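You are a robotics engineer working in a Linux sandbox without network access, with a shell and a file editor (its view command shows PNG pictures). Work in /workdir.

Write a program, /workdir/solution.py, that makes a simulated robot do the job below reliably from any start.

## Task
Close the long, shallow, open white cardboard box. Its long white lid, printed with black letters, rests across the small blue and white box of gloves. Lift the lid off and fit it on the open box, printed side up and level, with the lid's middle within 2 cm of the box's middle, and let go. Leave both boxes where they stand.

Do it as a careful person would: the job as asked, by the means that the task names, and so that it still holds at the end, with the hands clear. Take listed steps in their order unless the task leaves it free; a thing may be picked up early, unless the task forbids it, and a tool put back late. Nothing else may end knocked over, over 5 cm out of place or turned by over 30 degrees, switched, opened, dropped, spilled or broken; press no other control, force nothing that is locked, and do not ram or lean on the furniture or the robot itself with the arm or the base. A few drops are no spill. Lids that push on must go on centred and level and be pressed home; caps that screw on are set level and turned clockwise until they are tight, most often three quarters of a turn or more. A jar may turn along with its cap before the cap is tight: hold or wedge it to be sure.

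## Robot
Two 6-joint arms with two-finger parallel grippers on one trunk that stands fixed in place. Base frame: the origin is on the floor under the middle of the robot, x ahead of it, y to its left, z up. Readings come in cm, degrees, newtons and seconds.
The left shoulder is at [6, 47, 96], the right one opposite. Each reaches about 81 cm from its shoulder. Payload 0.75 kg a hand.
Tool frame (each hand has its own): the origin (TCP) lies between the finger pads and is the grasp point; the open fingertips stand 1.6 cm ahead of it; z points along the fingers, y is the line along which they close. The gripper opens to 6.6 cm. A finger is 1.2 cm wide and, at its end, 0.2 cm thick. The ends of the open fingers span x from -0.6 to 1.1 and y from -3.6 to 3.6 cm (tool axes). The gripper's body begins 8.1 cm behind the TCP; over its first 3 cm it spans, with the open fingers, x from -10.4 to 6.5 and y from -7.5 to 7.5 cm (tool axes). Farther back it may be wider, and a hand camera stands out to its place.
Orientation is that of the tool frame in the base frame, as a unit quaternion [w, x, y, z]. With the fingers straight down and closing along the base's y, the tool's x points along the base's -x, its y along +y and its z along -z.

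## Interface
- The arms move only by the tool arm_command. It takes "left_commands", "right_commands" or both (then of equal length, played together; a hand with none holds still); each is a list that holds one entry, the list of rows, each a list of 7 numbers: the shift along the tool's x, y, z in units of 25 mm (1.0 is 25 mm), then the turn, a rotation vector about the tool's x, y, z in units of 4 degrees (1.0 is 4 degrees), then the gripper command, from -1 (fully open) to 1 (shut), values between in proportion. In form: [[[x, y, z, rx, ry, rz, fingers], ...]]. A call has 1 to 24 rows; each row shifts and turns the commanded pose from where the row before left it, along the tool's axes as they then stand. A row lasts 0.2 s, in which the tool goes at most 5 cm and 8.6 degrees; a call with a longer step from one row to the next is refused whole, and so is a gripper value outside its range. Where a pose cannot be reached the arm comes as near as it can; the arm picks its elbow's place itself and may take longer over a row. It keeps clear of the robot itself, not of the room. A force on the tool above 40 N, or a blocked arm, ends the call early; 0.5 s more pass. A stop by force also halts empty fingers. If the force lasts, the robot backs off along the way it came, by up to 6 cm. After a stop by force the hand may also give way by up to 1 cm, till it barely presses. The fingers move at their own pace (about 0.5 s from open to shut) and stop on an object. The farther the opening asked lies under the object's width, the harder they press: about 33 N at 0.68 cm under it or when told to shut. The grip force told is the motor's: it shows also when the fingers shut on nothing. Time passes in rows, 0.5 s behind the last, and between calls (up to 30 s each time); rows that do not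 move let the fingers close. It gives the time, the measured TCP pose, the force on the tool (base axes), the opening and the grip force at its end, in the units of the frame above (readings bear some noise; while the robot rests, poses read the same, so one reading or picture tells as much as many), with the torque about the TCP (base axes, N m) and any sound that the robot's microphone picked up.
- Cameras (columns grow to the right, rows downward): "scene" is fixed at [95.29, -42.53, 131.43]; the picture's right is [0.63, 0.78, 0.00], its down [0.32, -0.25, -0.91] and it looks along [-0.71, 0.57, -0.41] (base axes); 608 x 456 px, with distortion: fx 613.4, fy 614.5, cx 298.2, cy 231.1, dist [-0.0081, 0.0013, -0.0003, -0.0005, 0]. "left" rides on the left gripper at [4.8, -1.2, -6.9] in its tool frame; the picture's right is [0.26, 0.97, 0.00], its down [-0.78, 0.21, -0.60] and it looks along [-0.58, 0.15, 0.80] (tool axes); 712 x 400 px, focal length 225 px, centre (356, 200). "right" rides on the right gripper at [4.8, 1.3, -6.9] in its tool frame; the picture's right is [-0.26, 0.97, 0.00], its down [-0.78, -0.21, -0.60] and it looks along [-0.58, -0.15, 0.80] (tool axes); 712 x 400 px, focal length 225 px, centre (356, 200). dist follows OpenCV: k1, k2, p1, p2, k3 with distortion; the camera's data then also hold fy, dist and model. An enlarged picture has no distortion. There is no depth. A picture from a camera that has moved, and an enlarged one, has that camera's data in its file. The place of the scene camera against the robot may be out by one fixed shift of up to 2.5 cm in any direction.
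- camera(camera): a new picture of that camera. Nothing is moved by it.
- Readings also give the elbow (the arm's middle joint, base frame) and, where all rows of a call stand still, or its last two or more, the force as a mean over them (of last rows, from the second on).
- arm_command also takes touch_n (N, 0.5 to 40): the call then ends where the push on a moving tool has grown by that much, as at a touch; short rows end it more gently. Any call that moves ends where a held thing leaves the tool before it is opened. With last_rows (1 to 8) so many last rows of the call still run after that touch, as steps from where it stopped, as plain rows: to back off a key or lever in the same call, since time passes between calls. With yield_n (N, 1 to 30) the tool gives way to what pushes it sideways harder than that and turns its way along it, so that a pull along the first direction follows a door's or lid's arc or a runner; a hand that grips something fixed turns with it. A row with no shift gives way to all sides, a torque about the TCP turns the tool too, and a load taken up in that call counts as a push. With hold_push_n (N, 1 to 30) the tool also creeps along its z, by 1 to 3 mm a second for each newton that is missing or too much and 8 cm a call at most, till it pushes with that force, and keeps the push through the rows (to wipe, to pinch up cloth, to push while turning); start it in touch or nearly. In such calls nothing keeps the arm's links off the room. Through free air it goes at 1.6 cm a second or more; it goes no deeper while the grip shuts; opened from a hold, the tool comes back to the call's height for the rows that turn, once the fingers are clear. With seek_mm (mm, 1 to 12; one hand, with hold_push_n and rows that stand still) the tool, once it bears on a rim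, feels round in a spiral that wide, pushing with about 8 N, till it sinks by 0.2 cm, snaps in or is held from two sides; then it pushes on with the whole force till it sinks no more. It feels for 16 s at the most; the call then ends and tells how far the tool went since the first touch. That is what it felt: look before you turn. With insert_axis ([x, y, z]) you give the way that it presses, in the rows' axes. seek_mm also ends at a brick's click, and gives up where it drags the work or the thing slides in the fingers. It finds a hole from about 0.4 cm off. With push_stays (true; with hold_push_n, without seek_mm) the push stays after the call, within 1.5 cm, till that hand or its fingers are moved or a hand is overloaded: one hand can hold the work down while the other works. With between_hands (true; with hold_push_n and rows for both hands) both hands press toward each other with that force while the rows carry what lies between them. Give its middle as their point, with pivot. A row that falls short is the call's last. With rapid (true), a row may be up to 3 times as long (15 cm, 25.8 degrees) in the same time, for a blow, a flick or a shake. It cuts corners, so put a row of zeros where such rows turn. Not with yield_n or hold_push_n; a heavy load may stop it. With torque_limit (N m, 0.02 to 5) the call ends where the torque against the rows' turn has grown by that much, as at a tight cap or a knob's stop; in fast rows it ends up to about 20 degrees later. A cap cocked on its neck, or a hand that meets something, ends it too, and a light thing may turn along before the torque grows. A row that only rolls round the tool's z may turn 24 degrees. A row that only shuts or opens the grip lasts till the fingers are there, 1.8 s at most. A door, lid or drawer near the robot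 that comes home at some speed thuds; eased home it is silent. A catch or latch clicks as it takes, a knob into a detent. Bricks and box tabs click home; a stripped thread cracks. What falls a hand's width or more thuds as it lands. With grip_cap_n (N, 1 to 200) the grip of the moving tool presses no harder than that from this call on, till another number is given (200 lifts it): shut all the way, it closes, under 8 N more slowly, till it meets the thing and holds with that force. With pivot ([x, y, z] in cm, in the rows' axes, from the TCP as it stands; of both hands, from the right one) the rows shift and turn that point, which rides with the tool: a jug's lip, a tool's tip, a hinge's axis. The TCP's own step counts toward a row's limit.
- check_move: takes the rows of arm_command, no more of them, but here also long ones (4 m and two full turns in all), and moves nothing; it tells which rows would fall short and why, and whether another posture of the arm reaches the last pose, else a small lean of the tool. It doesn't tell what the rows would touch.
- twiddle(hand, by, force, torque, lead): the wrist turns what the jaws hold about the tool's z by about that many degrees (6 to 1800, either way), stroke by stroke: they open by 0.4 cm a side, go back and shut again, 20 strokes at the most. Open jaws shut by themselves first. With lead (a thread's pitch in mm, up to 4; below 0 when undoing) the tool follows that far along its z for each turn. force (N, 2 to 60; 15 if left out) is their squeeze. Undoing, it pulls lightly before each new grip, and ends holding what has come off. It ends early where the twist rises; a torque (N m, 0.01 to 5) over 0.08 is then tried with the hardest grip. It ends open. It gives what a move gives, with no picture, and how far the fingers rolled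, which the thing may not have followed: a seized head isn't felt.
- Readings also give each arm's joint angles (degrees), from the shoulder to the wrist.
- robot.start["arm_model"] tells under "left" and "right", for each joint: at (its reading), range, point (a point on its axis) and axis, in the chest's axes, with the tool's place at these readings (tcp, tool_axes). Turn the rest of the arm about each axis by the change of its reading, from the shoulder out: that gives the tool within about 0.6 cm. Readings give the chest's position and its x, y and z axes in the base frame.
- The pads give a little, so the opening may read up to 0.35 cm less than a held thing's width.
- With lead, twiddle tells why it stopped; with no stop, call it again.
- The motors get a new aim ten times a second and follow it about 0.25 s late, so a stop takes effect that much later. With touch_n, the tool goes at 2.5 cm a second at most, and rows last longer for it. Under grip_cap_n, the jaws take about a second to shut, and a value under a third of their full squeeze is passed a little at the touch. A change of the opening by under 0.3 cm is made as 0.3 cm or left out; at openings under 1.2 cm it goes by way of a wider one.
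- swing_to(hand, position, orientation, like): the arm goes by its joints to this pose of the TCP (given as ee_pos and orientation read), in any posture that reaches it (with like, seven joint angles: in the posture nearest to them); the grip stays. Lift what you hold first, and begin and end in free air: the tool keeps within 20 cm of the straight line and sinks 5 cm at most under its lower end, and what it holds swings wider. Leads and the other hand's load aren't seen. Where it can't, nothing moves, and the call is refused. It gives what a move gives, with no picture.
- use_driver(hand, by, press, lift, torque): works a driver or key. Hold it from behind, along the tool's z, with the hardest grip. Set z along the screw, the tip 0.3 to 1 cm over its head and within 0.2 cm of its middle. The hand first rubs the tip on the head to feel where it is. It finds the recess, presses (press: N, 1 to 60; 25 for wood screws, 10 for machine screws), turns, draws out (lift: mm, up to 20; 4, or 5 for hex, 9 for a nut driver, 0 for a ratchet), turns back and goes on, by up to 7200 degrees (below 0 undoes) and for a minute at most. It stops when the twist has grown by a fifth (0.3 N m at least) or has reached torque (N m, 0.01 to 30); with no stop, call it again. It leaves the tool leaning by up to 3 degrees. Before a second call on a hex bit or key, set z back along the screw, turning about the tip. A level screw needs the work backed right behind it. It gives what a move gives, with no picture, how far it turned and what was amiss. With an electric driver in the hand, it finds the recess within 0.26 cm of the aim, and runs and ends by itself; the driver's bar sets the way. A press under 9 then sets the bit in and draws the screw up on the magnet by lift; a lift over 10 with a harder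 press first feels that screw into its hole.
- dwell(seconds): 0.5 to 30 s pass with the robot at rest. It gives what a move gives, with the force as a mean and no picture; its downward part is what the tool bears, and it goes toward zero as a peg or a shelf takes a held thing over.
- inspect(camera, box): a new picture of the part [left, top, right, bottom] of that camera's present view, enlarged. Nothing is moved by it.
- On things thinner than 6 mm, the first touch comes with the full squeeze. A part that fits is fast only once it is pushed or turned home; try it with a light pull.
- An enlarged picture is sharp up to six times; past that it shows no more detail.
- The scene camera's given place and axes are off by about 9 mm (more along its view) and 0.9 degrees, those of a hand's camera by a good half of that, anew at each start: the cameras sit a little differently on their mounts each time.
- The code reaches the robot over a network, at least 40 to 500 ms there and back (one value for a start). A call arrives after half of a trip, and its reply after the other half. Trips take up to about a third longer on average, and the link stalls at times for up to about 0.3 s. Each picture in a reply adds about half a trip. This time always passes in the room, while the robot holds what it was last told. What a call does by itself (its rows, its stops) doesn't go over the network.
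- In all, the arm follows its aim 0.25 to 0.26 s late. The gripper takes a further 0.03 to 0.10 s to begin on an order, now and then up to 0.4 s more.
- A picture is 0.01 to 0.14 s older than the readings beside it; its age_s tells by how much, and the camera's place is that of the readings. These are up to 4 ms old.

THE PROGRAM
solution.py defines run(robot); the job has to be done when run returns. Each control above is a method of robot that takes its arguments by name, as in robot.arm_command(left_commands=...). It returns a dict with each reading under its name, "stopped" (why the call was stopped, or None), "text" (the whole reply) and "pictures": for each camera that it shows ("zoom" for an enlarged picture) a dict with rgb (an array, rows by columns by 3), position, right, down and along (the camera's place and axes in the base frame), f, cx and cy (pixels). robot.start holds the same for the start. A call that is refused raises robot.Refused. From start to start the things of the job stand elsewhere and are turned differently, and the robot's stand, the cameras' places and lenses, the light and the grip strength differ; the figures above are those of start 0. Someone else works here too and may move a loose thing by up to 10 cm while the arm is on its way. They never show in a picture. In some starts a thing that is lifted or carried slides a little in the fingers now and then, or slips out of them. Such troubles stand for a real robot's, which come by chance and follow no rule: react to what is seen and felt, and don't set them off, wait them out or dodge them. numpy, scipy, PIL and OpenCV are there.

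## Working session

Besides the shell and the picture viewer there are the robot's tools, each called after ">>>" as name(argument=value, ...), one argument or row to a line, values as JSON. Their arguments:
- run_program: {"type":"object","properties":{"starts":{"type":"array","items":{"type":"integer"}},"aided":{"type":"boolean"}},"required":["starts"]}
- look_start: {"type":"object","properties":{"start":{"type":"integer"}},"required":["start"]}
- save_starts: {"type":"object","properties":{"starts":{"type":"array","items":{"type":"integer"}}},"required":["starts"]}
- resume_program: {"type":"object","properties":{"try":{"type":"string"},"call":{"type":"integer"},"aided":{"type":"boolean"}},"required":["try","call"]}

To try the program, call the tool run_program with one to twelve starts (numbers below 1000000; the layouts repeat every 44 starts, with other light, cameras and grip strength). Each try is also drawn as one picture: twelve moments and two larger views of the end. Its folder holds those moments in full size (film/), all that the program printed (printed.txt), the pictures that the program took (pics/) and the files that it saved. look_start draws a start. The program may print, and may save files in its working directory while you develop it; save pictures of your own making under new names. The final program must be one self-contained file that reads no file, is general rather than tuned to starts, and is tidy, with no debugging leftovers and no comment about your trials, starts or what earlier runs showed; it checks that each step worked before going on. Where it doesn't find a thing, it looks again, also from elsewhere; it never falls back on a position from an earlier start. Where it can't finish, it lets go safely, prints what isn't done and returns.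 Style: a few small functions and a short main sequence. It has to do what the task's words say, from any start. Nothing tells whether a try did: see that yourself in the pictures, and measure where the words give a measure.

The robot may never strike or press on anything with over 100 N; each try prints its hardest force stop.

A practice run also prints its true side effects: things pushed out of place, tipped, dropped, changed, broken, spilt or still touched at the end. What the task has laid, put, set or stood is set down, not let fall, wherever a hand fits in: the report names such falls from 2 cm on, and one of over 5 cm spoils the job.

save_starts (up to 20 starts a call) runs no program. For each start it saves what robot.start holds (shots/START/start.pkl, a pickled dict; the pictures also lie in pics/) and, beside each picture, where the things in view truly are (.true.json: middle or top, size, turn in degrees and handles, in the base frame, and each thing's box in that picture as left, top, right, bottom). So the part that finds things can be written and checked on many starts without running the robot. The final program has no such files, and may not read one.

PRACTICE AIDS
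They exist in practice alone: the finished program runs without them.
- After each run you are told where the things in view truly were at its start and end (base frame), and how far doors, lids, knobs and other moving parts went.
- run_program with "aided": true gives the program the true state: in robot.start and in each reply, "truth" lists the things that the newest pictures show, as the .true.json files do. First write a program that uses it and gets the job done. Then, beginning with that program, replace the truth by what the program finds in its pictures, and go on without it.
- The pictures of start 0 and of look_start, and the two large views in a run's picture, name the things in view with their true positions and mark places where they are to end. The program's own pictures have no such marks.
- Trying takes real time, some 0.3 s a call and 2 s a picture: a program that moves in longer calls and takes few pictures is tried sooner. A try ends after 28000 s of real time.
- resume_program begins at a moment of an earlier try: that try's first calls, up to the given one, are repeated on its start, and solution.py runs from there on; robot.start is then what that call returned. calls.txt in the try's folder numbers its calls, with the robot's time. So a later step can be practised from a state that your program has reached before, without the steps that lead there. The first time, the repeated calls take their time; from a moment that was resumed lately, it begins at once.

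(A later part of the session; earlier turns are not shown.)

```bash
cd /workdir && sed -n 1,520p solution.py
```

```text
"""Close the chart paper box: take its lid off the glove box and fit it on.

The lid is wider than the gripper opens, so one hand pinches its end from above and below, while the other hand's
camera measures lid against box. The far end is hooked over the box, the near end is let down on the rim, and a light
squeeze draws it home. Both cartons are found by fitting their edges to the pictures of the hands' cameras.
Lengths are in cm and angles in degrees. Poses are 4x4 matrices; a carton's origin is the middle of its top.
"""
import collections
import contextlib
import itertools

import cv2
import numpy as np
from scipy.ndimage import gaussian_filter1d
from scipy.spatial.transform import Rotation as Rot

LID, BOX, GLOVES = np.array([35.8, 13.0, 3.3]), np.array([35.0, 12.2, 3.2]), np.array([12.2, 21.5, 6.6])
CARD = 0.3  # thickness of the cardboard
NEAR_END = LID * [-0.5, 0, -0.5]  # middle of the lid's wall that gets pinched
BITE = 1.4  # how far the fingers reach past that wall
BENCH_Z = 90.0
LID_Z, RIM_Z = BENCH_Z + GLOVES[2] + LID[2], BENCH_Z + BOX[2]
GLARE = 251  # grey value from which a pixel is overexposed

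SIDE, OTHER = {"left": 1, "right": -1}, {"left": "right", "right": "left"}
SHOULDER = {name: np.array([6, 47 * side, 96]) for name, side in SIDE.items()}
REACH, OPENING, FINGERTIP = 60.0, 6.6, 1.6
WRIST = np.array([0, 0, -19.97])  # in the tool frame, like the hand's outermost points below
HAND = np.array([[2.5, 7.5, -9], [2.5, -7.5, -9], [-2.5, 7.5, -9], [-2.5, -7.5, -9], [-10.4, 0, -11], [6.5, 0, -9],
                 [0, 4, -5], [0, -4, -5], [4, 0, -22], [-4, 0, -22]])

# Where to look over the bench from: (hand, camera's place, x and y of the spot looked at)
LID_LOOKOUTS = (("right", (38, -42, 133), (48, -12)), ("right", (36, -48, 133), (48, -24)),
                ("right", (36, -22, 133), (48, 6)), ("left", (24, 20, 133), (50, 5)))
BOX_LOOKOUTS = (("right", (42, -18, 131), (48, 19)), ("right", (38, -28, 133), (48, 5)),
                ("right", (42, -8, 130), (48, 29)), ("left", (24, 34, 133), (52, 24)))

inv, norm = np.linalg.inv, np.linalg.norm
rng = np.random.default_rng(0)


class Trouble(Exception):
    """A step did not work."""


# ---------------------------------------------------------------- geometry

def frame(position=(0, 0, 0), turn=(0, 0, 0)):
    """Poses from positions and rotation vectors; both may be batches."""
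    position, turn = np.broadcast_arrays(np.asarray(position, float), np.asarray(turn, float))
    pose = np.tile(np.eye(4), position.shape[:-1] + (1, 1))
    matrices = Rot.from_rotvec(turn.reshape(-1, 3).copy(), degrees=True).as_matrix()
    pose[..., :3, :3], pose[..., :3, 3] = matrices.reshape(position.shape + (3,)), position
    return pose


def from_axes(position, x, y, z):
    pose = frame(position)
    pose[:3, :3] = Rot.from_matrix(np.c_[x, y, z]).as_matrix()
    return pose


def turn_of(pose):
    return Rot.from_matrix(pose[:3, :3]).as_rotvec(degrees=True)


def turned_about(point, turn):
    return frame(point, turn) @ frame(-np.asarray(point, float))


def between(a, b, share):
    return frame(a[:3, 3] + share * (b[:3, 3] - a[:3, 3]), turn_of(a)) @ frame(turn=share * turn_of(inv(a) @ b))


def apply(pose, points):
    offset = pose[..., None, :3, 3] if np.ndim(points) > 1 else pose[..., :3, 3]
    return np.asarray(points, float) @ np.swapaxes(pose[..., :3, :3], -1, -2) + offset


def unit(v):
    return v / (norm(v, axis=-1, keepdims=True) + 1e-9)


def tilt(pose):
    return np.degrees(np.arccos(np.clip(pose[2, 2], -1, 1)))


def corners(size, z=0.0):
    """Corners of a carton at height z, anticlockwise."""
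    return np.c_[np.array([[1, 1], [-1, 1], [-1, -1], [1, -1]]) * size[:2] / 2, np.full(4, z)]


def gap(a, b):
    """How far the lid's corners at pose a lie from those at pose b, at most."""
    return norm(apply(a, corners(LID)) - apply(b, corners(LID)), axis=1).max()


# ---------------------------------------------------------------- seeing

class View:
    """A grey picture with its camera."""

    def __init__(self, picture, mount_error):
        self.grey = picture["rgb"].astype(np.float32).mean(2)
        self.dark, self.glare = 0.42 * np.percentile(self.grey, 85), np.mean(self.grey > GLARE)
        self.f, self.centre = picture["f"], np.array([picture["cx"], picture["cy"]]) - 0.5
        self.pose = from_axes(*(picture[k] for k in ("position", "right", "down", "along"))) @ mount_error

    @property
    def eye(self):
        return self.pose[:3, 3]

    def slopes(self):
        """The brightness gradient as complex numbers, near 1 in size on any edge and 0 on the dark arms."""
        gy, gx = np.gradient(cv2.GaussianBlur(self.grey, (0, 0), 1.0))
        lit = cv2.dilate(self.grey, np.ones((5, 5))) > self.dark
        return np.complex64(lit * (gx + 1j * gy) / np.sqrt(gx * gx + gy * gy + 3))

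    def project(self, pose, points):
        p = apply(inv(self.pose) @ pose, points)
        return p[..., :2] / np.maximum(p[..., 2:], 0.5) * self.f + self.centre

    def levelling(self, pose):
        """The turn about the camera that makes this pose level: it undoes the camera's tilt error."""
        return turned_about(self.eye, unit(np.cross(pose[:3, 2], [0, 0, 1])) * tilt(pose))


def sample(image, uv, outside=0.0):
    flat = uv.reshape(-1, uv.shape[-2], 2).astype(np.float32)
    parts = [cv2.remap(image, flat[i:i + 30000], None, cv2.INTER_LINEAR, borderValue=outside)
             for i in range(0, len(flat), 30000)]
    return np.concatenate(parts).reshape(uv.shape[:-1] + image.shape[2:])


def carton_edges(size, eye):
    """Edges of the lid or box that face the eye: (start, end, sign of the brightness step to their left)."""
    top, foot, inner = corners(size), corners(size, -size[2]), corners(size - 2 * CARD)
    facing = np.cross(np.roll(top, -1, 0) - top, eye - top)[:, 2] < 0
    edges = []
    for i, j in zip(range(4), (1, 2, 3, 0)):
        if facing[i] or eye[2] > 0:
            edges.append((top[i], top[j], int(eye[2] > 4 and (size is BOX or not facing[i]))))
        if facing[i]:
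            edges.append((foot[i], foot[j], int(size is BOX)))
        if facing[i] or facing[j]:
            edges.append((top[j], foot[j], 0))
        if size is BOX:
            edges.append((inner[i], inner[j], -1))
    return edges


def finger_edges(width):
    """Outline of the fingers' ends in the tool frame, as the hand's own camera sees it."""
    edges = []
    for s in (1, -1):
        line = np.array([[1.31, 1.51, -1.4], [0.73, 0.15, 1.6], [0.73, 0, 1.6], [-0.26, 0, 1.6], [-1.68, 0.37, -2.4]])
        line = (line + [0, width / 2, 0]) * [1, s, 1]
        edges += [(line[i], line[i + 1], 0) for i in (0, 2, 3)]
    return edges


def edge_steps(view, edges, pose, reach):
    """Cut the edges into pieces and find the brightness steps within reach (px) across each.
    Gives the steps' offsets and strengths, the pieces' weights and shifts per change of pose, and the share in view."""
    pieces, signs, weight = [], [], []
    for a, b, sign in edges:
        n = 2 + int(norm(b - a) / 3.5)
        cuts = np.linspace(a, b, n + 1)
        pieces += list(zip(cuts[:-1], cuts[1:]))
        signs += [sign] * n
        weight += [np.clip(5 / n, 0.5, 1)] * n
    pieces, signs, weight = np.array(pieces), np.array(signs), np.array(weight)
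    middle = pieces.mean(1)
    a, b = view.project(pose, pieces[:, 0]), view.project(pose, pieces[:, 1])
    left = unit(b - a)[:, ::-1] * [1, -1]
    offsets = np.arange(-reach - 2, reach + 2.1, 0.5)
    line = a[:, None] + (b - a)[:, None] * np.linspace(0.08, 0.92, 20)[:, None]
    strip = sample(view.grey, line[:, None] + offsets[:, None, None] * left[:, None, None], np.nan)
    near = strip[:, np.abs(offsets) <= 4]
    seen = (near.max(1).min(1) > view.dark) & (near.mean(2).min(1) < GLARE)
    slope = np.nan_to_num(2 * gaussian_filter1d(strip.mean(2), 1.5, order=1, mode="nearest"))
    size = np.abs(slope)
    before, after = np.roll(size, 1, 1), np.roll(size, -1, 1)
    peak = (size >= before) & (size > after)
    strength = peak * size ** 2 / (size ** 2 + 4.0) * np.where(slope * signs[:, None] < 0, 0.2, 1)
    place = offsets + peak * 0.25 * (before - after) / np.minimum(before + after - 2 * size, -1e-6)
    moved = view.project(pose @ frame(0.01 * np.eye(6)[:, :3], 0.01 * np.eye(6)[:, 3:]), middle)
    jacobian = ((moved - view.project(pose, middle)) * left).sum(2).T / 0.01
    use = seen & (norm(b - a, axis=1) > 5)
    return place[use], strength[use], weight[use], jacobian[use], seen.mean()


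def best_change(place, strength, jacobian, prior, reach):
    """Random search for the change of pose that puts the most edge pieces on steps."""
    grid, rows, best = np.arange(-reach, reach + 0.1, 0.5), np.arange(len(place)), np.zeros((1, 6))
    for width in reach * np.array([0.3, 0.2, 0.15, 0.1, 0.07]):
        blur = np.exp(-0.5 * ((place[:, None] - grid[:, None]) / (0.7 * max(width, 1))) ** 2)
        table = (strength[:, None] * blur).max(2)
        scatter = inv(jacobian.T @ jacobian / len(place) / (0.6 * width) ** 2 + prior * (0.3 * reach / width) ** 2)
        tries = best[:, None] + rng.multivariate_normal(np.zeros(6), scatter, (len(best), 3000 // len(best)))
        tries = tries.reshape(-1, 6)
        index = np.clip(np.rint(2 * (tries @ jacobian.T + reach)), 0, len(grid) - 1).astype(int)
        best = tries[np.argsort(0.3 * (tries @ prior * tries).sum(1) - table[rows, index].sum(1))[:30]]
    return best[0]


def fit(view, edges_from, pose, reach, spread=(2, 2, 2, 5, 5, 5)):
    """Move the pose (by about spread at most) until the model's edges lie on the picture's.
    Gives the pose, how well the edges in view match (0 to 1), and the share of them in view."""
    prior, change = np.diag(1 / np.square(spread)), np.zeros(6)
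    for reach in (reach, reach // 2 + 1, 3, 2):
        edges = edges_from(apply(inv(pose), view.eye))
        place, strength, weight, jacobian, in_view = edge_steps(view, edges, pose, reach)
        if len(place) < 6:
            return pose, 0.0, in_view
        change = best_change(place, strength * weight[:, None], jacobian, prior, reach) if reach > 3 else np.zeros(6)
        for _ in range(4):
            match = strength * np.exp(-0.5 * ((place - (jacobian @ change)[:, None]) / 1.2) ** 2)
            pull = jacobian.T * match.max(1) * weight
            change = np.linalg.solve(pull @ jacobian + prior, pull @ place[np.arange(len(place)), match.argmax(1)])
        pose = pose @ frame(change[:3], change[3:])
    return pose, np.average(match.max(1), weights=weight), in_view


def climb(view, edges, poses, blur, turns=1.5, doubt=lambda poses: 0):
    """Let many guessed poses climb to where the edges lie on the picture's; gives the best distinct ones."""
    starts, ends, signs = map(np.array, zip(*edges))
    signed, weight = np.abs(signs) > 0, norm(ends - starts, axis=1) ** 0.4
    field = np.dstack([view.slopes(), view.slopes() ** 2]).view(np.float32)
    px_per_cm = view.f / norm(apply(poses[:99], (starts + ends) / 2) - view.eye, axis=2).mean()

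    def rate(poses):
        a, b = view.project(poses, starts), view.project(poses, ends)
        seen = sample(blurred, a[..., None, :] + (b - a)[..., None, :] * np.linspace(0.04, 0.96, 12)[:, None]).mean(-2)
        left = unit(b - a) @ [1j, -1]
        agree = np.where(signed, seen[..., :2] @ [1, 1j] * -left.conj(), seen[..., 2:] @ [1, 1j] * left.conj() ** 2)
        return np.sqrt(np.maximum(agree.real, 0)) @ weight / weight.sum() - doubt(poses)

    pivot, diagonal = frame((starts + ends).mean(0) / 2), np.array([starts.min(0), starts.max(0)])
    for cm, count in ((1.2, 300), (0.8, 200), (0.6, 150), (0.4, 100), (0.3, 100), (0.2, 100)):
        blurred = cv2.GaussianBlur(field, (0, 0), blur * cm * min(px_per_cm, 12))
        poses = poses[np.argsort(-rate(poses))[:10 * count]]
        cells = np.floor(apply(poses, diagonal) / (cm * norm(diagonal[1] - diagonal[0]) / 19)).reshape(-1, 6)
        poses = poses[np.sort(np.unique(cells, axis=0, return_index=True)[1])[:count]]
        for _ in range(2):
            noise = rng.normal(size=(len(poses), 20, 6)) * cm * (np.arange(20) > 0)[:, None]
            tries = poses[:, None] @ pivot @ frame(0.5 * noise[..., :3], turns * noise[..., 3:]) @ inv(pivot)
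            poses = tries[np.arange(len(poses)), rate(tries).argmax(1)]
    best = []
    for pose in poses[np.argsort(-rate(poses))]:
        if len(best) < 10 and all(gap(pose, other) > 1.2 for other in best):
            best.append(pose)
    return best


def find(view, size, candidates, plausible, least):
    """Fit the lid or box from each candidate pose; gives the best plausible one, or None."""
    found = []
    for pose in candidates:
        reach = 4 + int(0.8 * view.f / norm(pose[:3, 3] - view.eye))
        pose, match, in_view = fit(view, lambda eye: carton_edges(size, eye), pose, reach)
        if plausible(pose) and in_view > 0.5:
            found.append((match * min(in_view + 0.25, 1), pose))
    match, pose = max(found, key=lambda f: f[0], default=(0, None))
    return pose if match > least else None


def find_level(view, size, centre, radius, least, seeds=(), n=80000):
    """The lid or box lying level, turned any way, around a centre; the camera's own tilt is a little unsure."""
    poses = frame(centre + rng.uniform(-1, 1, (n, 3)) * [radius, radius, 0], rng.uniform(-90, 90, (n, 1)) * [0, 0, 1])
    guesses = turned_about(view.eye, rng.normal(size=(n, 3)) * [3, 3, 0]) @ poses
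    outline = [(a, b, int(size is LID)) for a, b in zip(corners(size), np.roll(corners(size), -1, 0))]
    return find(view, size, [*seeds, *climb(view, outline, guesses, 1)],
                lambda pose: tilt(pose) < 12 and abs((view.levelling(pose) @ pose)[2, 3] - centre[2]) < 3, least)


def find_lid(view, expected, cm, least):
    """The lid within about cm of the expected pose."""
    def plausible(pose):
        change = inv(expected) @ pose
        return norm(turn_of(change)[:2]) < 7 + 3 * cm and norm(apply(change, NEAR_END) - NEAR_END) < 3 * cm

    guesses = guesses_near(expected @ frame(NEAR_END), cm, 2.5 * cm) @ frame(-NEAR_END)
    candidates = climb(view, carton_edges(LID, apply(inv(expected), view.eye)), guesses, 0.5)
    return find(view, LID, [expected] + candidates, plausible, least)


def find_wall(view, lid):
    """The lid's pose from close up, where only its end wall shows: a plain face between four edges. None if unclear."""
    to_wall = frame(NEAR_END)
    face = np.array([[0, 1, 1], [0, -1, 1], [0, -1, -1], [0, 1, -1]]) * LID / 2
    edges = [(a, b, 0) for a, b in zip(face, np.roll(face, -1, 0))]
    inside = np.array(list(itertools.product([0], np.linspace(-5.5, 5.5, 8), np.linspace(-1.4, 1.1, 8))))
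    view.grey = cv2.medianBlur(view.grey, 5)
    busy = cv2.GaussianBlur(np.float32(np.abs(view.slopes()) > 0.7), (0, 0), 2)

    def doubt(walls):
        change = inv(lid @ to_wall) @ walls
        stray = np.square(change[..., :3, 3] / 8).sum(-1) + np.square(change[..., :3, :3] - np.eye(3)).sum((-1, -2)) * 2
        return stray + 2 * sample(busy, view.project(walls, inside)).mean(-1)

    found = []
    for wall in climb(view, edges, guesses_near(lid @ to_wall, 0.8, 1.5), 0.7, 0.7, doubt):
        wall, match, in_view = fit(view, lambda eye: edges, wall, 8, (0.5, 0.5, 0.5, 1.5, 0.7, 1.5))
        found.append((match * (in_view + 2) / 3 - doubt(wall), wall @ inv(to_wall)))
    match, pose = max(found, key=lambda f: f[0])
    return pose if match > 0.5 else None


def guesses_near(pose, cm, degrees, n=20000):
    return pose @ frame(rng.normal(size=(n, 3)) * cm, rng.normal(size=(n, 3)) * degrees)


def same_way(pose, like):
    """The carton looks alike turned by half a turn: take the pose that points like the other."""
    return pose if pose[:3, 0] @ like[:3, 0] > 0 else pose @ frame(turn=[0, 0, 180])


# ---------------------------------------------------------------- moving

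class Arm:
    """One arm with its gripper and camera."""

    def __init__(self, robot, name):
        self.robot, self.name, self.grip, self.reply = robot, name, 1.0, robot.start
        self.mount_error, self.mount_match = np.eye(4), 0.7
        self.whole = View(robot.start["pictures"][name], self.mount_error)
        self.mount, self.aim = inv(self.pose) @ self.whole.pose, self.pose

    @property
    def pose(self):
        pose = frame(self.reply[self.name + "_ee_pos"])
        pose[:3, :3] = Rot.from_quat(np.roll(self.reply[self.name + "_orientation"], -1)).as_matrix()
        return pose

    @property
    def width(self):
        return self.reply[self.name + "_width"]

    @property
    def joints(self):
        return np.array(self.reply[self.name + "_joint angles"])

    def accept(self, reply, aim):
        self.reply = reply
        failed = reply["stopped"] or norm((self.pose - aim)[:3, 3]) > 6.5
        self.aim = self.pose if failed else aim
        if failed:
            raise Trouble(reply["stopped"] or "the %s hand did not get where it was sent" % self.name)

    def play(self, path, **options):
        """Command the tool through these poses, one a row; never so far out that the elbow straightens."""
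        reaches = apply(np.array(path), WRIST) - SHOULDER[self.name]
        path = [frame(-unit(reach) * max(0, norm(reach) - REACH)) @ pose for reach, pose in zip(reaches, path)]
        for i in range(0, len(path), 24):
            poses = [self.aim] + path[i:i + 24]
            steps = [inv(a) @ b for a, b in zip(poses, poses[1:])]
            rows = [np.r_[step[:3, 3] / 2.5, turn_of(step) / 4, self.grip].tolist() for step in steps]
            self.accept(self.robot.arm_command(**{self.name + "_commands": [rows]}, **options), poses[-1])

    def open_to(self, width, force=200):
        self.grip = float(np.clip(1 - 2 * width / OPENING, -1, 1))
        self.play([self.aim] * 3, grip_cap_n=force)

    def slack(self, goal):
        """The lead that waist, shoulder and elbow still lack to start toward the goal against their friction."""
        shoulder, wrist = SHOULDER[self.name], apply(self.pose, WRIST)
        across = np.cross([0, 0, 1], wrist - shoulder)
        axes = np.array([[0, 0, 1], unit(across), unit(across)])
        points = np.array([shoulder, shoulder, self.reply[self.name + "_elbow"]])
        jacobian = np.radians(np.cross(axes, wrist - points)).T
        way, lead = (np.linalg.lstsq(jacobian, apply(pose, WRIST) - wrist, rcond=0.03)[0] for pose in (goal, self.aim))
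        lack = np.where(way > 0, [0.15, -0.2, 0.05], [-0.15, -0.05 * norm(across), -0.75]) - lead
        lack = np.clip(lack, -3.5, 3.5) * (np.abs(way) > 0.12) * (lack * way > 0)
        return np.linalg.multi_dot([turned_about(point, turn) for point, turn in zip(points, axes * lack[:, None])])

    def move(self, goal, step=1.5, tries=1):
        """Go straight toward the goal, step cm a row; each further try makes up for what the soft joints left over.
        A hand that already bears on something goes no deeper."""
        for _ in range(tries):
            if self.reply[self.name + "_contact_force"][2] > 20:
                goal = frame([0, 0, max(0, self.pose[2, 3] - goal[2, 3])]) @ goal
            way = inv(self.pose) @ goal
            shift, turn = norm(way[:3, 3]), norm(turn_of(way))
            if shift < 0.15 and turn < 0.45:
                return
            start, n = self.slack(goal) @ self.aim, 1 + int(max(shift, turn / 2) / step)
            self.play([between(self.aim, start, 0.5)] + [between(start, start @ way, i / n) for i in range(n + 1)])

    def rise(self, height):
        """Go straight up toward this height, as far as the joints allow."""
        goals = [frame([0, 0, up]) @ self.pose for up in np.arange(height - self.pose[2, 3], 0, -1)]
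        reachable = (goal for goal in goals if postures(self.name, [frame([0, 0, 2]) @ goal])[1] > 0)
        self.move(next(reachable, self.pose), step=3)

    def displaced(self, now, goal):
        """The pose to command so that the tool, seen at now, gets to goal."""
        pose = goal @ inv(now) @ self.pose
        pose[:3, 3] = self.pose[:3, 3] + goal[:3, 3] - now[:3, 3]
        return pose

    def swing(self, goal, joints):
        quat = np.roll(Rot.from_matrix(goal[:3, :3]).as_quat(), 1)
        self.accept(self.robot.swing_to(hand=self.name, position=goal[:3, 3].tolist(), orientation=quat.tolist(),
                                        like=joints.tolist()), goal)

    def look(self, points=None):
        """A picture from the hand's camera, enlarged to these points, and taken again if overexposed."""
        box = [0, 0, *self.whole.grey.shape[::-1]]
        if points is not None:
            uv = self.whole.project(self.whole.pose @ inv(self.pose @ self.mount @ self.mount_error), points)
            box = np.r_[np.clip(uv.min(0) - 20, 0, np.subtract(box[2:], 80)), np.clip(uv.max(0) + 20, 80, box[2:])]
        views = []
        while len(views) < 4 and all(view.glare > 0.1 for view in views):
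            reply = self.robot.inspect(camera=self.name, box=[int(v) for v in box])
            views.append(View(reply["pictures"]["zoom"], self.mount_error))
        return min(views, key=lambda view: view.glare)

    def aimed(self, eye, points, right):
        """The tool pose that puts the camera at eye with the points high in the picture, clear of the fingers."""
        along = unit(np.mean(points, 0) - eye)
        down = unit(np.cross(along, right))
        camera = from_axes(eye, np.cross(down, along), down, along)
        highest = np.degrees(np.arctan2(*apply(inv(camera), points).T[1:])).min()
        return camera @ frame(turn=[max(-26, -39 - highest), 0, 0]) @ inv(self.mount)


def postures(name, poses):
    """Joint angles along a path of tool poses, elbow up, and their least margin to the limits (degrees)."""
    side, upper, fore, offset = SIDE[name], 30.58, 30.0, 11.3
    poses = np.array(poses)
    x, y, z = (apply(poses, WRIST) - SHOULDER[name]).T
    distance = np.sqrt(x * x + y * y + z * z)
    bend = np.degrees(np.arccos(np.clip((distance ** 2 - upper ** 2 - fore ** 2) / (2 * upper * fore), -1, 1)))
    waist, lean = np.degrees(np.arctan2(y, x)), np.degrees(np.arctan2(np.hypot(x, y), z)) - bend * 0.495
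    forearm = Rot.from_euler("ZY", np.c_[waist, lean + bend - 90], degrees=True)
    tool = Rot.from_matrix(poses[:, :3, :3]) * Rot.from_euler("y", -90, degrees=True)
    wrist = (forearm.inv() * tool).as_euler("XYX", degrees=True)
    options = []
    for angles in (wrist, wrist * [1, -1, 1] - 180 * np.sign(wrist[0]) * [1, 0, 1]):
        roll, pitch, twist = np.unwrap(angles, period=360, axis=0).T
        joints = np.c_[-side * waist, lean - offset, 0 * x, bend + offset, -side * roll, pitch, -side * twist]
        margins = [175 - abs(roll), 175 - abs(twist), pitch + 105, 126 - pitch, abs(pitch), 70 - joints[:, 1],
                   5 * (upper + fore - distance), 3 * (np.hypot(x, y) - 11), 130 - abs(waist)]
        options.append((joints, np.min(margins)))
    return max(options, key=lambda option: option[1])


def swing_to_view(arm, eye, target, length=(1, 0, 0)):
    """Aim the hand's camera at the target, with length across the picture."""
    poses = [arm.aimed(eye, [target], np.multiply(length, s)) for s in (1, -1)]
    pose = max(poses, key=lambda p: min(postures(arm.name, [p])[1], 20) - abs(postures(arm.name, [p])[0][0, 4]) / 30)
    arm.swing(pose, postures(arm.name, [pose])[0][0])


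# ---------------------------------------------------------------- planning

def at_wall(hold, slope, tcp):
    """Tool pose in the lid's frame, with the fingers one above the other, sloping toward the foot of its -x wall.
    A hold is (place along that wall, skew from straight on, side that the hand's camera is on)."""
    across, skew, side = hold
    approach = frame([-LID[0] / 2, across, -LID[2]], [0, 0, skew]) @ frame(turn=[0, slope, 0])
    return approach @ from_axes([tcp[0], -0.25 * side, tcp[1]], [0, side, 0], [0, 0, side], [1, 0, 0])


def pinch(hold, slope=4):
    """One finger on top of the lid, the other under its wall."""
    s, c, bite = np.sin(np.radians(slope)), np.cos(np.radians(slope)), BITE / np.cos(np.radians(hold[1])) ** 0.7
    return at_wall(hold, slope, (bite - FINGERTIP, ((LID[2] + bite * s) / c + 0.09 * bite) / 2))


def straddle(hold, slope=39):
    """Open fingers, one tip on top of the lid, the other on the box's wall below it; they close along the lid."""
    _, skew, camera_side = hold
    drop = frame([0, 0, LID[2] - OPENING * np.cos(np.radians(slope))])
    tips = drop @ at_wall((0, 0, camera_side), slope, (0, OPENING / 2))
    return tips @ frame([0.25, 0, 0], [0, skew * camera_side, 0]) @ frame([-0.25, 0, -FINGERTIP])


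def viewpoint(lid, hold, far):
    """A pose on the way in to the pinch: just before the wall (far = 0), or looking down at it from above (1)."""
    across, skew, camera_side = hold
    grasp = pinch((across * (1 - far), skew + far * (5 * camera_side - skew / 2), camera_side))
    retreat = frame(turn=[32 * far * camera_side, 0, 0]) @ frame([0, 0, -3.5 - 11 * far])
    return frame([0, 0, 5 * far]) @ lid @ grasp @ retreat


def over_box(low, beyond, aside, height, pitch=6, roll=7, yaw=-2):
    """Lid pose in the box's frame, tipped toward its far corner on the side low, with that corner's foot placed.
    It is turned a little, as the box will be when that corner nudges it."""
    corner = LID * [0.5, 0.5 * low, -1]
    place = frame([corner[0] + beyond, corner[1] + low * aside, height], [0, 0, low * yaw])
    return place @ frame(turn=[0, pitch, 0]) @ frame(turn=[-low * roll, 0, 0]) @ frame(-corner)


AJAR = over_box(0, 0, 0, -3, 5, 0)


def beside_box(low):
    """Where the lid first hovers: high enough for the glove box, and short of what stands behind the box."""
    return frame([-1, 3.5 * low, 7 + LID[2]], [0, -2.5, 0])


def swivelled(lid, degrees):
    """The lid turned about the glove box's far edge."""
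    return lid @ turned_about([GLOVES[0] / 2, 0, 0], [0, 0, degrees])


def depth_in(points, pose, size, margin):
    """How deep the points reach into a carton that is grown by the margin all round, and half of it on top."""
    local = apply(inv(pose), points)
    return np.minimum((size[:2] / 2 + margin - np.abs(local[:, :2])).min(1), margin / 2 - local[:, 2])


def crowding(poses, lid, box):
    """How deep the hand reaches toward either box, or in beside the two, where the bench's apparatus stands."""
    points = apply(np.array(poses), HAND).reshape(-1, 3)
    x, y, z = points.T
    aside = y - apply(box, corners(BOX))[:, 1].max()
    left = np.maximum(np.minimum(x - 32, aside + 2), 3 * np.minimum(x - 29, aside - 3))
```

```bash
cd /workdir && sed -n 520,1002p solution.py
```

```text
    left = np.maximum(np.minimum(x - 32, aside + 2), 3 * np.minimum(x - 29, aside - 3))
    right = np.minimum(np.minimum(x - 45, min(lid[1, 3] - 16, -24) - y), 112 - z)
    gloves = depth_in(points, lid @ frame([0, 0, -LID[2]]), GLOVES, 3)
    return sum(max(0, depth.max()) for depth in (left, right, 2 * gloves, 2 * depth_in(points, box, BOX, 3)))


Plan = collections.namedtuple("Plan", "cost hand hold joints lid box low swivel")


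def best_hold(lid, box, missed, swivel=0):
    """The hand and pinch with most room to put the lid on the box, or only to swivel it by so many degrees."""
    low, best = np.sign(apply(inv(box), lid[:3, 3])[1]), Plan(np.inf, *[None] * 7)
    for hold in itertools.product((0, 3, -3), range(-60, 61, 15), (1, -1)):
        across, skew, camera_side = hold
        grasp = pinch(hold)
        path = [viewpoint(lid, hold, far) for far in (1, 0.7, 0.4, 0.2, 0)] + [lid @ grasp]
        if swivel:
            path += [swivelled(lid, swivel * share) @ grasp for share in (0.3, 0.6, 1)]
        else:
            path += [between(frame([0, 0, 5]) @ lid @ grasp, box @ beside_box(low) @ grasp, i / 4) for i in range(5)]
            path += [box @ over_box(low, 1, 0, -1) @ grasp]
            path += [frame([0, 0, 1]) @ box @ AJAR @ pinch(hold, slope) for slope in (20, 38)]
            path += [viewpoint(box @ AJAR, hold, 0.7), box @ AJAR @ straddle(hold)]
        path.append(path[-1] @ frame([0, 0, -4]))
        cost = (skew / 45) ** 2 if swivel else (skew / 22) ** 2 + 8 * (abs(skew) > 45)
        cost += abs(across) / 2 + 2 * crowding(path, lid, box) + norm(turn_of(inv(lid @ grasp) @ path[-2])) / 60
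        cost += 2 * max(0, -camera_side * np.sin(np.radians(skew)) * (across * camera_side + 3))
        for hand in SIDE:
            joints, margin = postures(hand, path)
            stretch = 0 if swivel else max(0, norm(apply(path[-2], WRIST) - SHOULDER[hand]) - 42)
            total = cost + max(0, 25 - margin) ** 2 / 25 + (stretch / 6) ** 2 + 5 * missed.count((hand, hold))
            if margin > 3 and total < best.cost:
                best = Plan(total, hand, hold, joints[0], lid, box, low, swivel)
    return best


def plan(lid, box, missed):
    """Choose the lid's end, the hand and the pinch; if that is cramped, swivel the lid on the glove box first."""
    half_turn, options = frame(turn=[0, 0, 180]), []
    for start, end in itertools.product((lid, lid @ half_turn), (box, box @ half_turn)):
        options.append(best_hold(start, end, missed))
    if min(option.cost for option in options) > 6:
        start = same_way(lid, frame())
        for degrees in (-65, -50, -35, -20, 20, 35):
            first = best_hold(start, box, missed, degrees)
            then = best_hold(swivelled(start, degrees), same_way(box, start), missed)
            options.append(first._replace(cost=3 + abs(degrees) / 30 + first.cost / 2 + then.cost))
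    best = min(options, key=lambda option: option.cost)
    if not best.hand:
        raise Trouble("no hand can both take the lid and put it on")
    return best


def stage(box, low):
    """The points that must be in view while the lid goes on."""
    hovering = apply(beside_box(low), corners(LID))
    return apply(box, np.vstack([corners(BOX, -BOX[2]), corners(LID, 4 + LID[2]), hovering]))


def vantage(arm, box, low):
    """A pose of the free hand from which its camera sees that stage, large and past the fingers."""
    points, options = stage(box, low), []
    for *eye, sign in itertools.product(range(20, 60, 4), range(-25, 40, 5), (127, 131, 135), (1, -1)):
        along = unit(points.mean(0) - eye)
        for right in (box[:3, 0], np.cross(along, [0, 0, 1])):
            pose = arm.aimed(eye, points, sign * right)
            lowest = arm.whole.project(arm.whole.pose @ inv(pose @ arm.mount), points)[:, 1].max()
            joints, margin = postures(arm.name, [pose])
            cost = norm(points.mean(0) - eye) + max(0, lowest - 160) / 2 + abs(joints[0, 4]) / 30
            cost += 60 * abs(along[2] + 0.82) + 10 * abs(along @ box[:3, 0]) + 20 * max(0, SIDE[arm.name] * along[1])
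            if margin > 12 and not crowding([pose], frame(), box):
                options.append((cost, pose, joints[0]))
    if not options:
        raise Trouble("the free hand has no view of the box")
    return min(options, key=lambda option: option[0])[1:]


# ---------------------------------------------------------------- the job

def around(pose, size, margin):
    return apply(pose, np.vstack([corners(size + 2 * margin, z) for z in (0, -size[2])]))


def spot(arm, size, centre, radius, least):
    """Find the lid or box lying level near centre, then measure it enlarged. Gives its pose and that view, or None."""
    for zoom in (around(frame(centre), np.zeros(3), 22), None):
        view = arm.look(zoom)
        pose = find_level(view, size, centre, radius, 0.45)
        if pose is not None:
            view = arm.look(around(pose, size, 3))
            pose = find_level(view, size, np.r_[pose[:2, 3], centre[2]], 7, least, [pose])
        if pose is not None:
            return pose, view
    return None, None


def survey(arms, size, height, lookouts):
    """Look over the bench from one place after another, until the thing shows whole, clear of the fingers."""
    found = []
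    for name, eye, target in lookouts:
        with contextlib.suppress(arms[name].robot.Refused):
            swing_to_view(arms[name], eye, [*target, height])
            pose, view = spot(arms[name], size, np.array([*target, height]), 28, 0.64 if size is BOX else 0.78)
            if view:
                found.append(view.levelling(pose) @ pose)
                if sample(view.grey, view.project(frame(), around(pose, size, -1))).min() > view.dark:
                    return found[-1]
    if not found:
        raise Trouble("the %s is nowhere to be seen" % ("box" if size is BOX else "lid"))
    return found[0]


class Watcher:
    """The free hand, held still, whose camera measures the lid against the box."""

    def __init__(self, arm, box):
        self.arm, self.box, self.level, self.view = arm, box, np.eye(4), None

    def take_post(self, low):
        arm = self.arm
        arm.swing(*vantage(arm, self.box, low))
        self.find_box()
        camera = arm.pose @ arm.mount
        arm.move(arm.aimed(camera[:3, 3], stage(inv(self.level) @ self.box, low), camera[:3, 0]), tries=2)
        self.find_box()

    def find_box(self):
        """Measure the box and the camera's tilt. In its old place a partial match will do: the lid may hide some."""
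        for radius, least in ((14, 0.64), (2, 0.52)):
            seen, view = spot(self.arm, BOX, self.box[:3, 3], radius, least)
            if view:
                self.level = view.levelling(seen)
                self.box = self.level @ same_way(seen, self.box)
                return
        raise Trouble("the box is not where it was")

    def search(self, expected):
        """The lid's pose, or None."""
        for cm, least in ((1, 0.85), (1.5, 0.82), (2.5, 0.8), (3.5, 0.8), (1, 0.75), (2, 0.7)):
            self.view = self.arm.look(np.vstack([around(self.box, BOX, 0), around(expected, LID, cm)]))
            self.view.pose = self.level @ self.view.pose
            lid = find_lid(self.view, expected, cm, least)
            if lid is not None:
                return same_way(lid, expected)
        return None

    def box_stands(self, lid):
        """Whether what the lid left visible of the box, in the last picture, is where it was."""
        cv2.fillConvexPoly(self.view.grey, cv2.convexHull(np.int32(self.view.project(frame(), around(lid, LID, 0)))), 0)
        _, match, in_view = fit(self.view, lambda eye: carton_edges(BOX, eye), self.box, 3, [0.1] * 6)
        return in_view < 0.25 or match > 0.33


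def calibrate(arm, view):
    """Find where the camera really sits from the outline of the open fingers; the clearest outline so far counts."""
    view.grey, view.dark = cv2.GaussianBlur(np.float32(view.grey > 1.25 * view.dark), (0, 0), 1) * 50, -1
    guesses = arm.pose @ frame([(0, 0, 0), *itertools.product((-0.6, 0.6), repeat=3)])
    fits = (fit(view, lambda eye: finger_edges(arm.width), guess, 30, [0.5] * 3 + [0.3] * 3) for guess in guesses)
    seen, match, _ = max(fits, key=lambda f: f[1])
    if match > arm.mount_match:
        arm.mount_error, arm.mount_match = arm.mount_error @ inv(view.pose) @ arm.pose @ inv(seen) @ view.pose, match


def sight(arm, lid, spreads):
    """The lid as this hand's own camera sees it."""
    for cm in spreads:
        view = arm.look(around(lid, LID, 2 * cm))
        seen = find_lid(view, lid, cm, 0.75)
        if seen is not None:
            return seen
    raise Trouble("the lid is not where it was")


def closer_look(arm, lid):
    """The lid from nearby, where it may be cut off so that only its end wall tells."""
    view = arm.look(around(lid, LID, 2))
    seen = find_lid(view, lid, 0.7, 0.75)
    seen = find_wall(view, lid) if seen is None else seen
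    return sight(arm, lid, (1.5,)) if seen is None else seen


def take(arm, lid, hold, joints):
    """Steer the open fingers round the lid's end by sight, and pinch it. Gives the lid's pose."""
    first = viewpoint(lid, hold, 1)
    arm.swing(frame([0, 0, 2]) @ first, joints)
    arm.open_to(OPENING)
    calibrate(arm, arm.look())
    lid = sight(arm, lid, (2, 3.5))
    arm.move(viewpoint(lid, hold, 0.4), step=2, tries=2)
    lid = closer_look(arm, lid)
    arm.move(viewpoint(lid, hold, 0), tries=3)
    if arm.mount_match < 0.85:
        calibrate(arm, arm.look())
    for _ in range(4):
        seen = find_wall(arm.look(), lid)
        lid = lid if seen is None else seen
        if norm((lid @ pinch(hold) - arm.pose)[:3, 3]) < 0.3:
            break
        arm.move(lid @ pinch(hold), step=1, tries=3)
    arm.open_to(0)
    if abs(arm.width - LID[2]) > 0.8:
        raise Trouble("the fingers missed the lid")
    return lid


def back_off(arm):
    """Open the fingers, draw them out and raise the hand."""
    with contextlib.suppress(Trouble, arm.robot.Refused):
        arm.open_to(OPENING)
        if arm.pose[2, 3] < 107:
            arm.move(arm.pose @ frame([0, 0, -5]))
    with contextlib.suppress(Trouble, arm.robot.Refused):
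        arm.rise(116)


@contextlib.contextmanager
def going_on(*arms):
    """If a step fails, say so, let go, get these hands clear and go on."""
    try:
        yield
    except (Trouble, arms[0].robot.Refused) as trouble:
        print("Trouble:", trouble)
        for arm in arms:
            back_off(arm)


def park(arm):
    """Bring the hand home; where the joints find no way, it first goes part of the way in a straight line."""
    home = frame([20, 28 * SIDE[arm.name], 120], [0, 170, 0])
    for _ in range(3):
        with contextlib.suppress(arm.robot.Refused):
            arm.swing(home, postures(arm.name, [home])[0][0])
            return arm.open_to(0)
        arm.move(frame(8 * unit((home - arm.pose)[:3, 3])) @ arm.pose, step=3)


def raised(lid):
    return frame([0, 0, 4]) @ lid @ frame(turn=[0, -3, 0])


def set_back(arm, lid, hold):
    """Set the held lid down on the glove box."""
    arm.move(raised(lid) @ pinch(hold), step=2)
    arm.move(lid @ pinch(hold), step=0.7, tries=2)


def pick(arms, lid, box, missed):
    """Pinch the lid in a way that suits putting it on. Gives the plan and the lid's pose as the holding hand saw it."""
    for _ in range(3):
        way = plan(lid, box, missed)
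        holder = arms[way.hand]
        if abs(arms[OTHER[way.hand]].pose[1, 3]) < 22 or arms[OTHER[way.hand]].pose[2, 3] < 118:
            park(arms[OTHER[way.hand]])
        missed.append((way.hand, way.hold))
        seen = take(holder, way.lid, way.hold, way.joints)
        if not way.swivel:
            return way, seen
        for share in (0, 0.3, 0.6):
            holder.move(raised(swivelled(seen, way.swivel * share)) @ pinch(way.hold))
        set_back(holder, swivelled(seen, way.swivel), way.hold)
        back_off(holder)
        lid = swivelled(way.lid, way.swivel)
        missed.pop()
    raise Trouble("there is no room to put the lid on")


class Carrier:
    """The hand that holds the lid, steered by what the watcher sees."""

    def __init__(self, arm, hold, watcher):
        self.arm, self.hold, self.watcher = arm, hold, watcher
        self.in_hand = inv(pinch(hold))

    @property
    def lid(self):
        """The lid's pose in the box's frame."""
        return inv(self.watcher.box) @ self.arm.pose @ self.in_hand

    def steer(self, goal, within=0.5, tries=1, step=1.0):
        """Bring the lid to a pose in the box's frame."""
        arm, grasp = self.arm, pinch(self.hold)
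        for _ in range(tries):
            arm.move(arm.displaced(self.watcher.box @ self.lid @ grasp, self.watcher.box @ goal @ grasp), step)
            seen = self.watcher.search(arm.pose @ self.in_hand)
            if seen is None:
                raise Trouble("the lid is not where the hand should have it")
            self.in_hand = inv(arm.pose) @ seen
            self.check_grip()
            if gap(self.lid, goal) < within:
                break

    @property
    def slip(self):
        return pinch(self.hold) @ self.in_hand

    @property
    def droop(self):
        """How much lower than in a firm pinch the lid's far end hangs, beyond the usual 2 cm."""
        return max(0, -self.slip[2, 0] * LID[0] + abs(self.slip[2, 1]) * LID[1] / 2 - 2)

    def check_grip(self, droop=np.inf):
        if self.arm.width < LID[2] - 0.45 or self.droop > droop:
            raise Trouble("the lid has slid in the fingers")

    def bring_back(self, lid):
        """Carry the lid back above the pose it was taken from: higher if it droops, aside if it has turned.
        Gives the pose to set it down at."""
        lid = lid @ frame([0, -self.slip[1, 3], 0])
        self.arm.rise(104 + self.droop)
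        self.arm.move(frame([0, 0, self.droop]) @ raised(lid) @ pinch(self.hold), step=2)
        return lid


def hook(carrier, low):
    """Dip one far corner of the lid beside the box's, then sweep it down against that corner, so that the other one
    clears the rim too. The lid keeps its slant and direction all the way, as the joints lag when they turn back."""
    carrier.steer(beside_box(low), 2.0, 3, step=2)
    carrier.steer(over_box(low, 1.0, 1.2, 4.0, pitch=2), 1.0, 3)
    if not carrier.watcher.box_stands(carrier.arm.pose @ carrier.in_hand):
        return False
    carrier.steer(over_box(low, 1.2, 1.2, 2.0), 0.7, 3)
    carrier.steer(over_box(low, 0.9, 0.9, 0.5), 0.5, 3)
    carrier.steer(over_box(low, 0.6, 0.4, -0.4), 0.6, 2)
    carrier.steer(over_box(low, 0.5, -0.1, -1.0), 0.6, 2, step=0.6)
    carrier.steer(over_box(low, 0.2, -1.1, -2.0), step=0.6)
    carrier.steer(over_box(low, -0.3, -1.1, -2.2, 7.5, 0))
    if apply(carrier.lid, corners(LID, -LID[2]))[[0, 3], 2].max() < -0.9:
        return True
    draw_clear(carrier, low)
    return False


def draw_clear(carrier, low):
    """With the lid's dipped corner, draw the box's far end a little away from whatever stands in the other's way."""
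    carrier.steer(over_box(low, 0.2, 0.6, -1.2, yaw=1), 0.6, 2)
    carrier.steer(over_box(low, -1.4, 2.2, -1.2, yaw=3.5), step=0.6)


def let_down(carrier):
    """Rest the lid's near end on the lower finger, then draw that out, ever steeper, until the wall slides off it."""
    arm, watcher, foot = carrier.arm, carrier.watcher, [-LID[0] / 2, carrier.hold[0], -LID[2]]
    back, axis = -watcher.box[:3, 0], unit(np.cross([0, 0, 1], arm.pose[:3, 2]))
    rise = 2.3 - apply(carrier.lid, foot)[2] + (OPENING - arm.width) / 2
    arm.open_to(4.5)
    arm.move(frame([0, 0, rise]) @ arm.pose, tries=3)
    arm.open_to(OPENING)
    lid = watcher.search(watcher.box @ over_box(0, -0.3, 0, -3, 8.5, 0))
    rise = 0 if lid is None else 2.3 - apply(inv(watcher.box) @ lid, foot)[2]
    start = frame([0, 0, rise]) @ arm.pose
    tip = apply(start, [0, -carrier.hold[2] * OPENING / 2, 0])
    slope = -np.degrees(np.arcsin(start[2, 2]))
    for degrees, cm in ((slope, 0), (22, 0.6), (32, 1.5), (45, 2.6), (45, 4.5)):
        arm.move(frame(cm * back) @ turned_about(tip, (degrees - slope) * axis) @ start, tries=2)


def rocking(lid, hold, tool, share=1.0):
    """The squeeze's stroke, or a share of it: the tool draws back and tips flatter about its fingertips."""
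    turn = -share * (12 - abs(hold[1]) / 15) * lid[:3, 1]
    return frame(-share * lid[:3, 0]) @ turned_about(apply(tool, [0, 0, FINGERTIP]), turn)


def squarest(arm, way, lid):
    """The hold for the squeeze: as nearly along the lid as the arm has room for."""
    _, skew, camera_side = way.hold
    for share in (0, 0.25, 0.5, 0.75, 1):
        hold = (0, share * skew, camera_side)
        tool = lid @ straddle(hold)
        path = [viewpoint(lid, hold, 0.7), tool, tool @ frame([0, 0, -4])]
        joints, margin = postures(arm.name, [arm.pose, *path, rocking(lid, hold, tool) @ tool])
        if margin > 12 and np.abs(joints[0] - arm.joints).max() < 45 and not crowding(path, way.lid, way.box):
            break
    return hold


def squeeze_home(arm, lid, hold, nudge):
    """Back the box's wall with one finger while the other draws the lid against it, so that its raised end drops.
    The lower finger first pushes the box by nudge cm, away from the bench's edge. Tells whether the lid gave."""
    pose = straddle(hold)
    arm.move(viewpoint(lid, hold, 0.7), step=2)
    arm.swing(frame([0, 0, 1]) @ viewpoint(lid, hold, 0.7), arm.joints)
    lid = sight(arm, lid, (1.2, 2, 3))
    arm.move(lid @ frame([-2.5, 0, 2]) @ pose, tries=2)
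    view = arm.look()
    closer = [seen for seen in (find_lid(view, lid, 0.8, 0.7), find_wall(view, lid)) if seen is not None] or [lid]
    lid = frame(apply(np.array(closer), NEAR_END).mean(0) - apply(lid, NEAR_END)) @ lid
    arm.move(lid @ frame([-0.3, 0, 0.6]) @ pose, step=0.7, tries=2)
    lid = frame(nudge * lid[:3, 0] * [1, 1, 0]) @ lid
    arm.move(lid @ frame([-0.3, 0, 0.6]) @ pose, step=0.3, tries=2)
    arm.move(lid @ frame([-0.3, 0, -0.25]) @ pose, step=0.5)
    arm.open_to(4.3, force=8)
    arm.play([rocking(lid, hold, arm.pose, share) @ arm.aim for share in np.linspace(0, 1, 36)])
    gave = arm.width < 4.5
    arm.open_to(OPENING)
    for lift, back in ((0.4, 1), (0.3, 3)):
        arm.move(frame([0, 0, lift]) @ arm.pose @ frame([0, 0, -back]), step=1, tries=2)
    return gave


def carry_over(carrier, way, lid):
    """Lift the pinched lid and hook its far end over the box; where that fails, measure the box anew."""
    holder, watcher = carrier.arm, carrier.watcher
    if norm((watcher.box - way.box)[:2, 3]) > 5:
        raise Trouble("the box has been moved")
    holder.move(raised(lid) @ pinch(way.hold), tries=2)
    carrier.check_grip()
    for _ in range(3):
        if hook(carrier, way.low):
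            return
        carrier.steer(over_box(way.low, -0.5, 2.2, 4.0, pitch=2, yaw=2))
        carrier.steer(beside_box(way.low))
        carrier.check_grip(droop=2)
        carrier.bring_back(lid)
        watcher.find_box()
    raise Trouble("the lid's far end would not go over the box")


def lay_on(arms, way, lid):
    """Lay the pinched lid on the box, far end hooked; if that fails, it goes back on the glove box.
    Gives the watcher, and the box's pose as the holding hand reckons it."""
    holder, free = arms[way.hand], arms[OTHER[way.hand]]
    watcher = Watcher(free, way.box)
    carrier = Carrier(holder, way.hold, watcher)
    try:
        watcher.take_post(way.low)
        carry_over(carrier, way, lid)
    except (Trouble, holder.robot.Refused):
        if holder.width > 1 and norm((holder.pose - lid @ pinch(way.hold))[:3, 3]) > 1.5:
            set_back(holder, carrier.bring_back(lid), way.hold)
        park(free)
        raise
    box = frame((holder.pose - watcher.box @ carrier.lid @ pinch(way.hold))[:3, 3]) @ watcher.box
    with going_on(holder):
        let_down(carrier)
    return watcher, box


def seat(arm, way, watcher, box):
    """Work the lid's raised end down until the watcher sees all four corners home. box is its pose for this hand."""
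    guesses = [AJAR, frame([0, 0, CARD])]
    for squeezes in range(10):
        sightings = (watcher.search(watcher.box @ guess) for guess in guesses)
        seen = next((lid for lid in sightings if lid is not None), None)
        if seen is None:
            back_off(arm)
            continue
        lid = inv(watcher.box) @ seen
        if apply(lid, corners(LID))[:, 2].max() < 1.4:
            return norm(lid[:2, 3]) < 5
        if squeezes == 9 or norm(lid[:2, 3]) > 3.8:
            break
        guesses = [lid, frame([*lid[:2, 3], CARD], turn_of(lid) * [0, 0, 1])]
        with going_on(arm):
            nudge = np.clip(min(squeezes + 0.2, 2.5) - lid[0, 3], 0.3, 2)
            if squeeze_home(arm, box @ lid, squarest(arm, way, box @ lid), nudge):
                guesses.reverse()
    return False


def get_ready(arm):
    """Raise the hand clear of the bench, toward its own side."""
    calibrate(arm, View(arm.robot.start["pictures"][arm.name], arm.mount_error))
    (x, y, _), side = arm.pose[:3, 3], SIDE[arm.name]
    with going_on(arm):
        arm.move(frame([min(0, 27 - x), side * max(0, 22 - side * y), 10]) @ arm.pose, step=4)


def run(robot):
    arms, missed, closed = {name: Arm(robot, name) for name in SIDE}, [], False
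    for arm in arms.values():
        get_ready(arm)
    for _ in range(6):
        with going_on(*arms.values()):
            for arm in sorted(arms.values(), key=lambda arm: -arm.pose[2, 3]):
                park(arm)
            box = survey(arms, BOX, RIM_Z, BOX_LOOKOUTS)
            lid = survey(arms, LID, LID_Z, LID_LOOKOUTS)
            way, lid = pick(arms, lid, box, missed)
            watcher, box = lay_on(arms, way, lid)
            closed = seat(arms[way.hand], way, watcher, box)
            back_off(arms[way.hand])
            break
    if not closed:
        print("Not done: the lid is not seated on the box.")
```

```bash
cd /workdir && ls runs/086_start1137/pics | tail -30; cat runs/086_start1137/calls.txt | head -3; cat runs/085_start1129/printed.txt
```

```text
060_zoom.json
060_zoom.png
061_zoom.json
061_zoom.png
063_zoom.json
063_zoom.png
065_zoom.json
065_zoom.png
068_zoom.json
068_zoom.png
070_zoom.json
070_zoom.png
072_zoom.json
072_zoom.png
075_zoom.json
075_zoom.png
082_zoom.json
082_zoom.png
092_zoom.json
092_zoom.png
096_zoom.json
096_zoom.png
099_zoom.json
099_zoom.png
113_zoom.json
113_zoom.png
114_zoom.json
114_zoom.png
115_zoom.json
115_zoom.png
1 2.1 s arm_command
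2 3.9 s arm_command
3 5.0 s swing_to
Trouble: the lid has slid in the fingers
```

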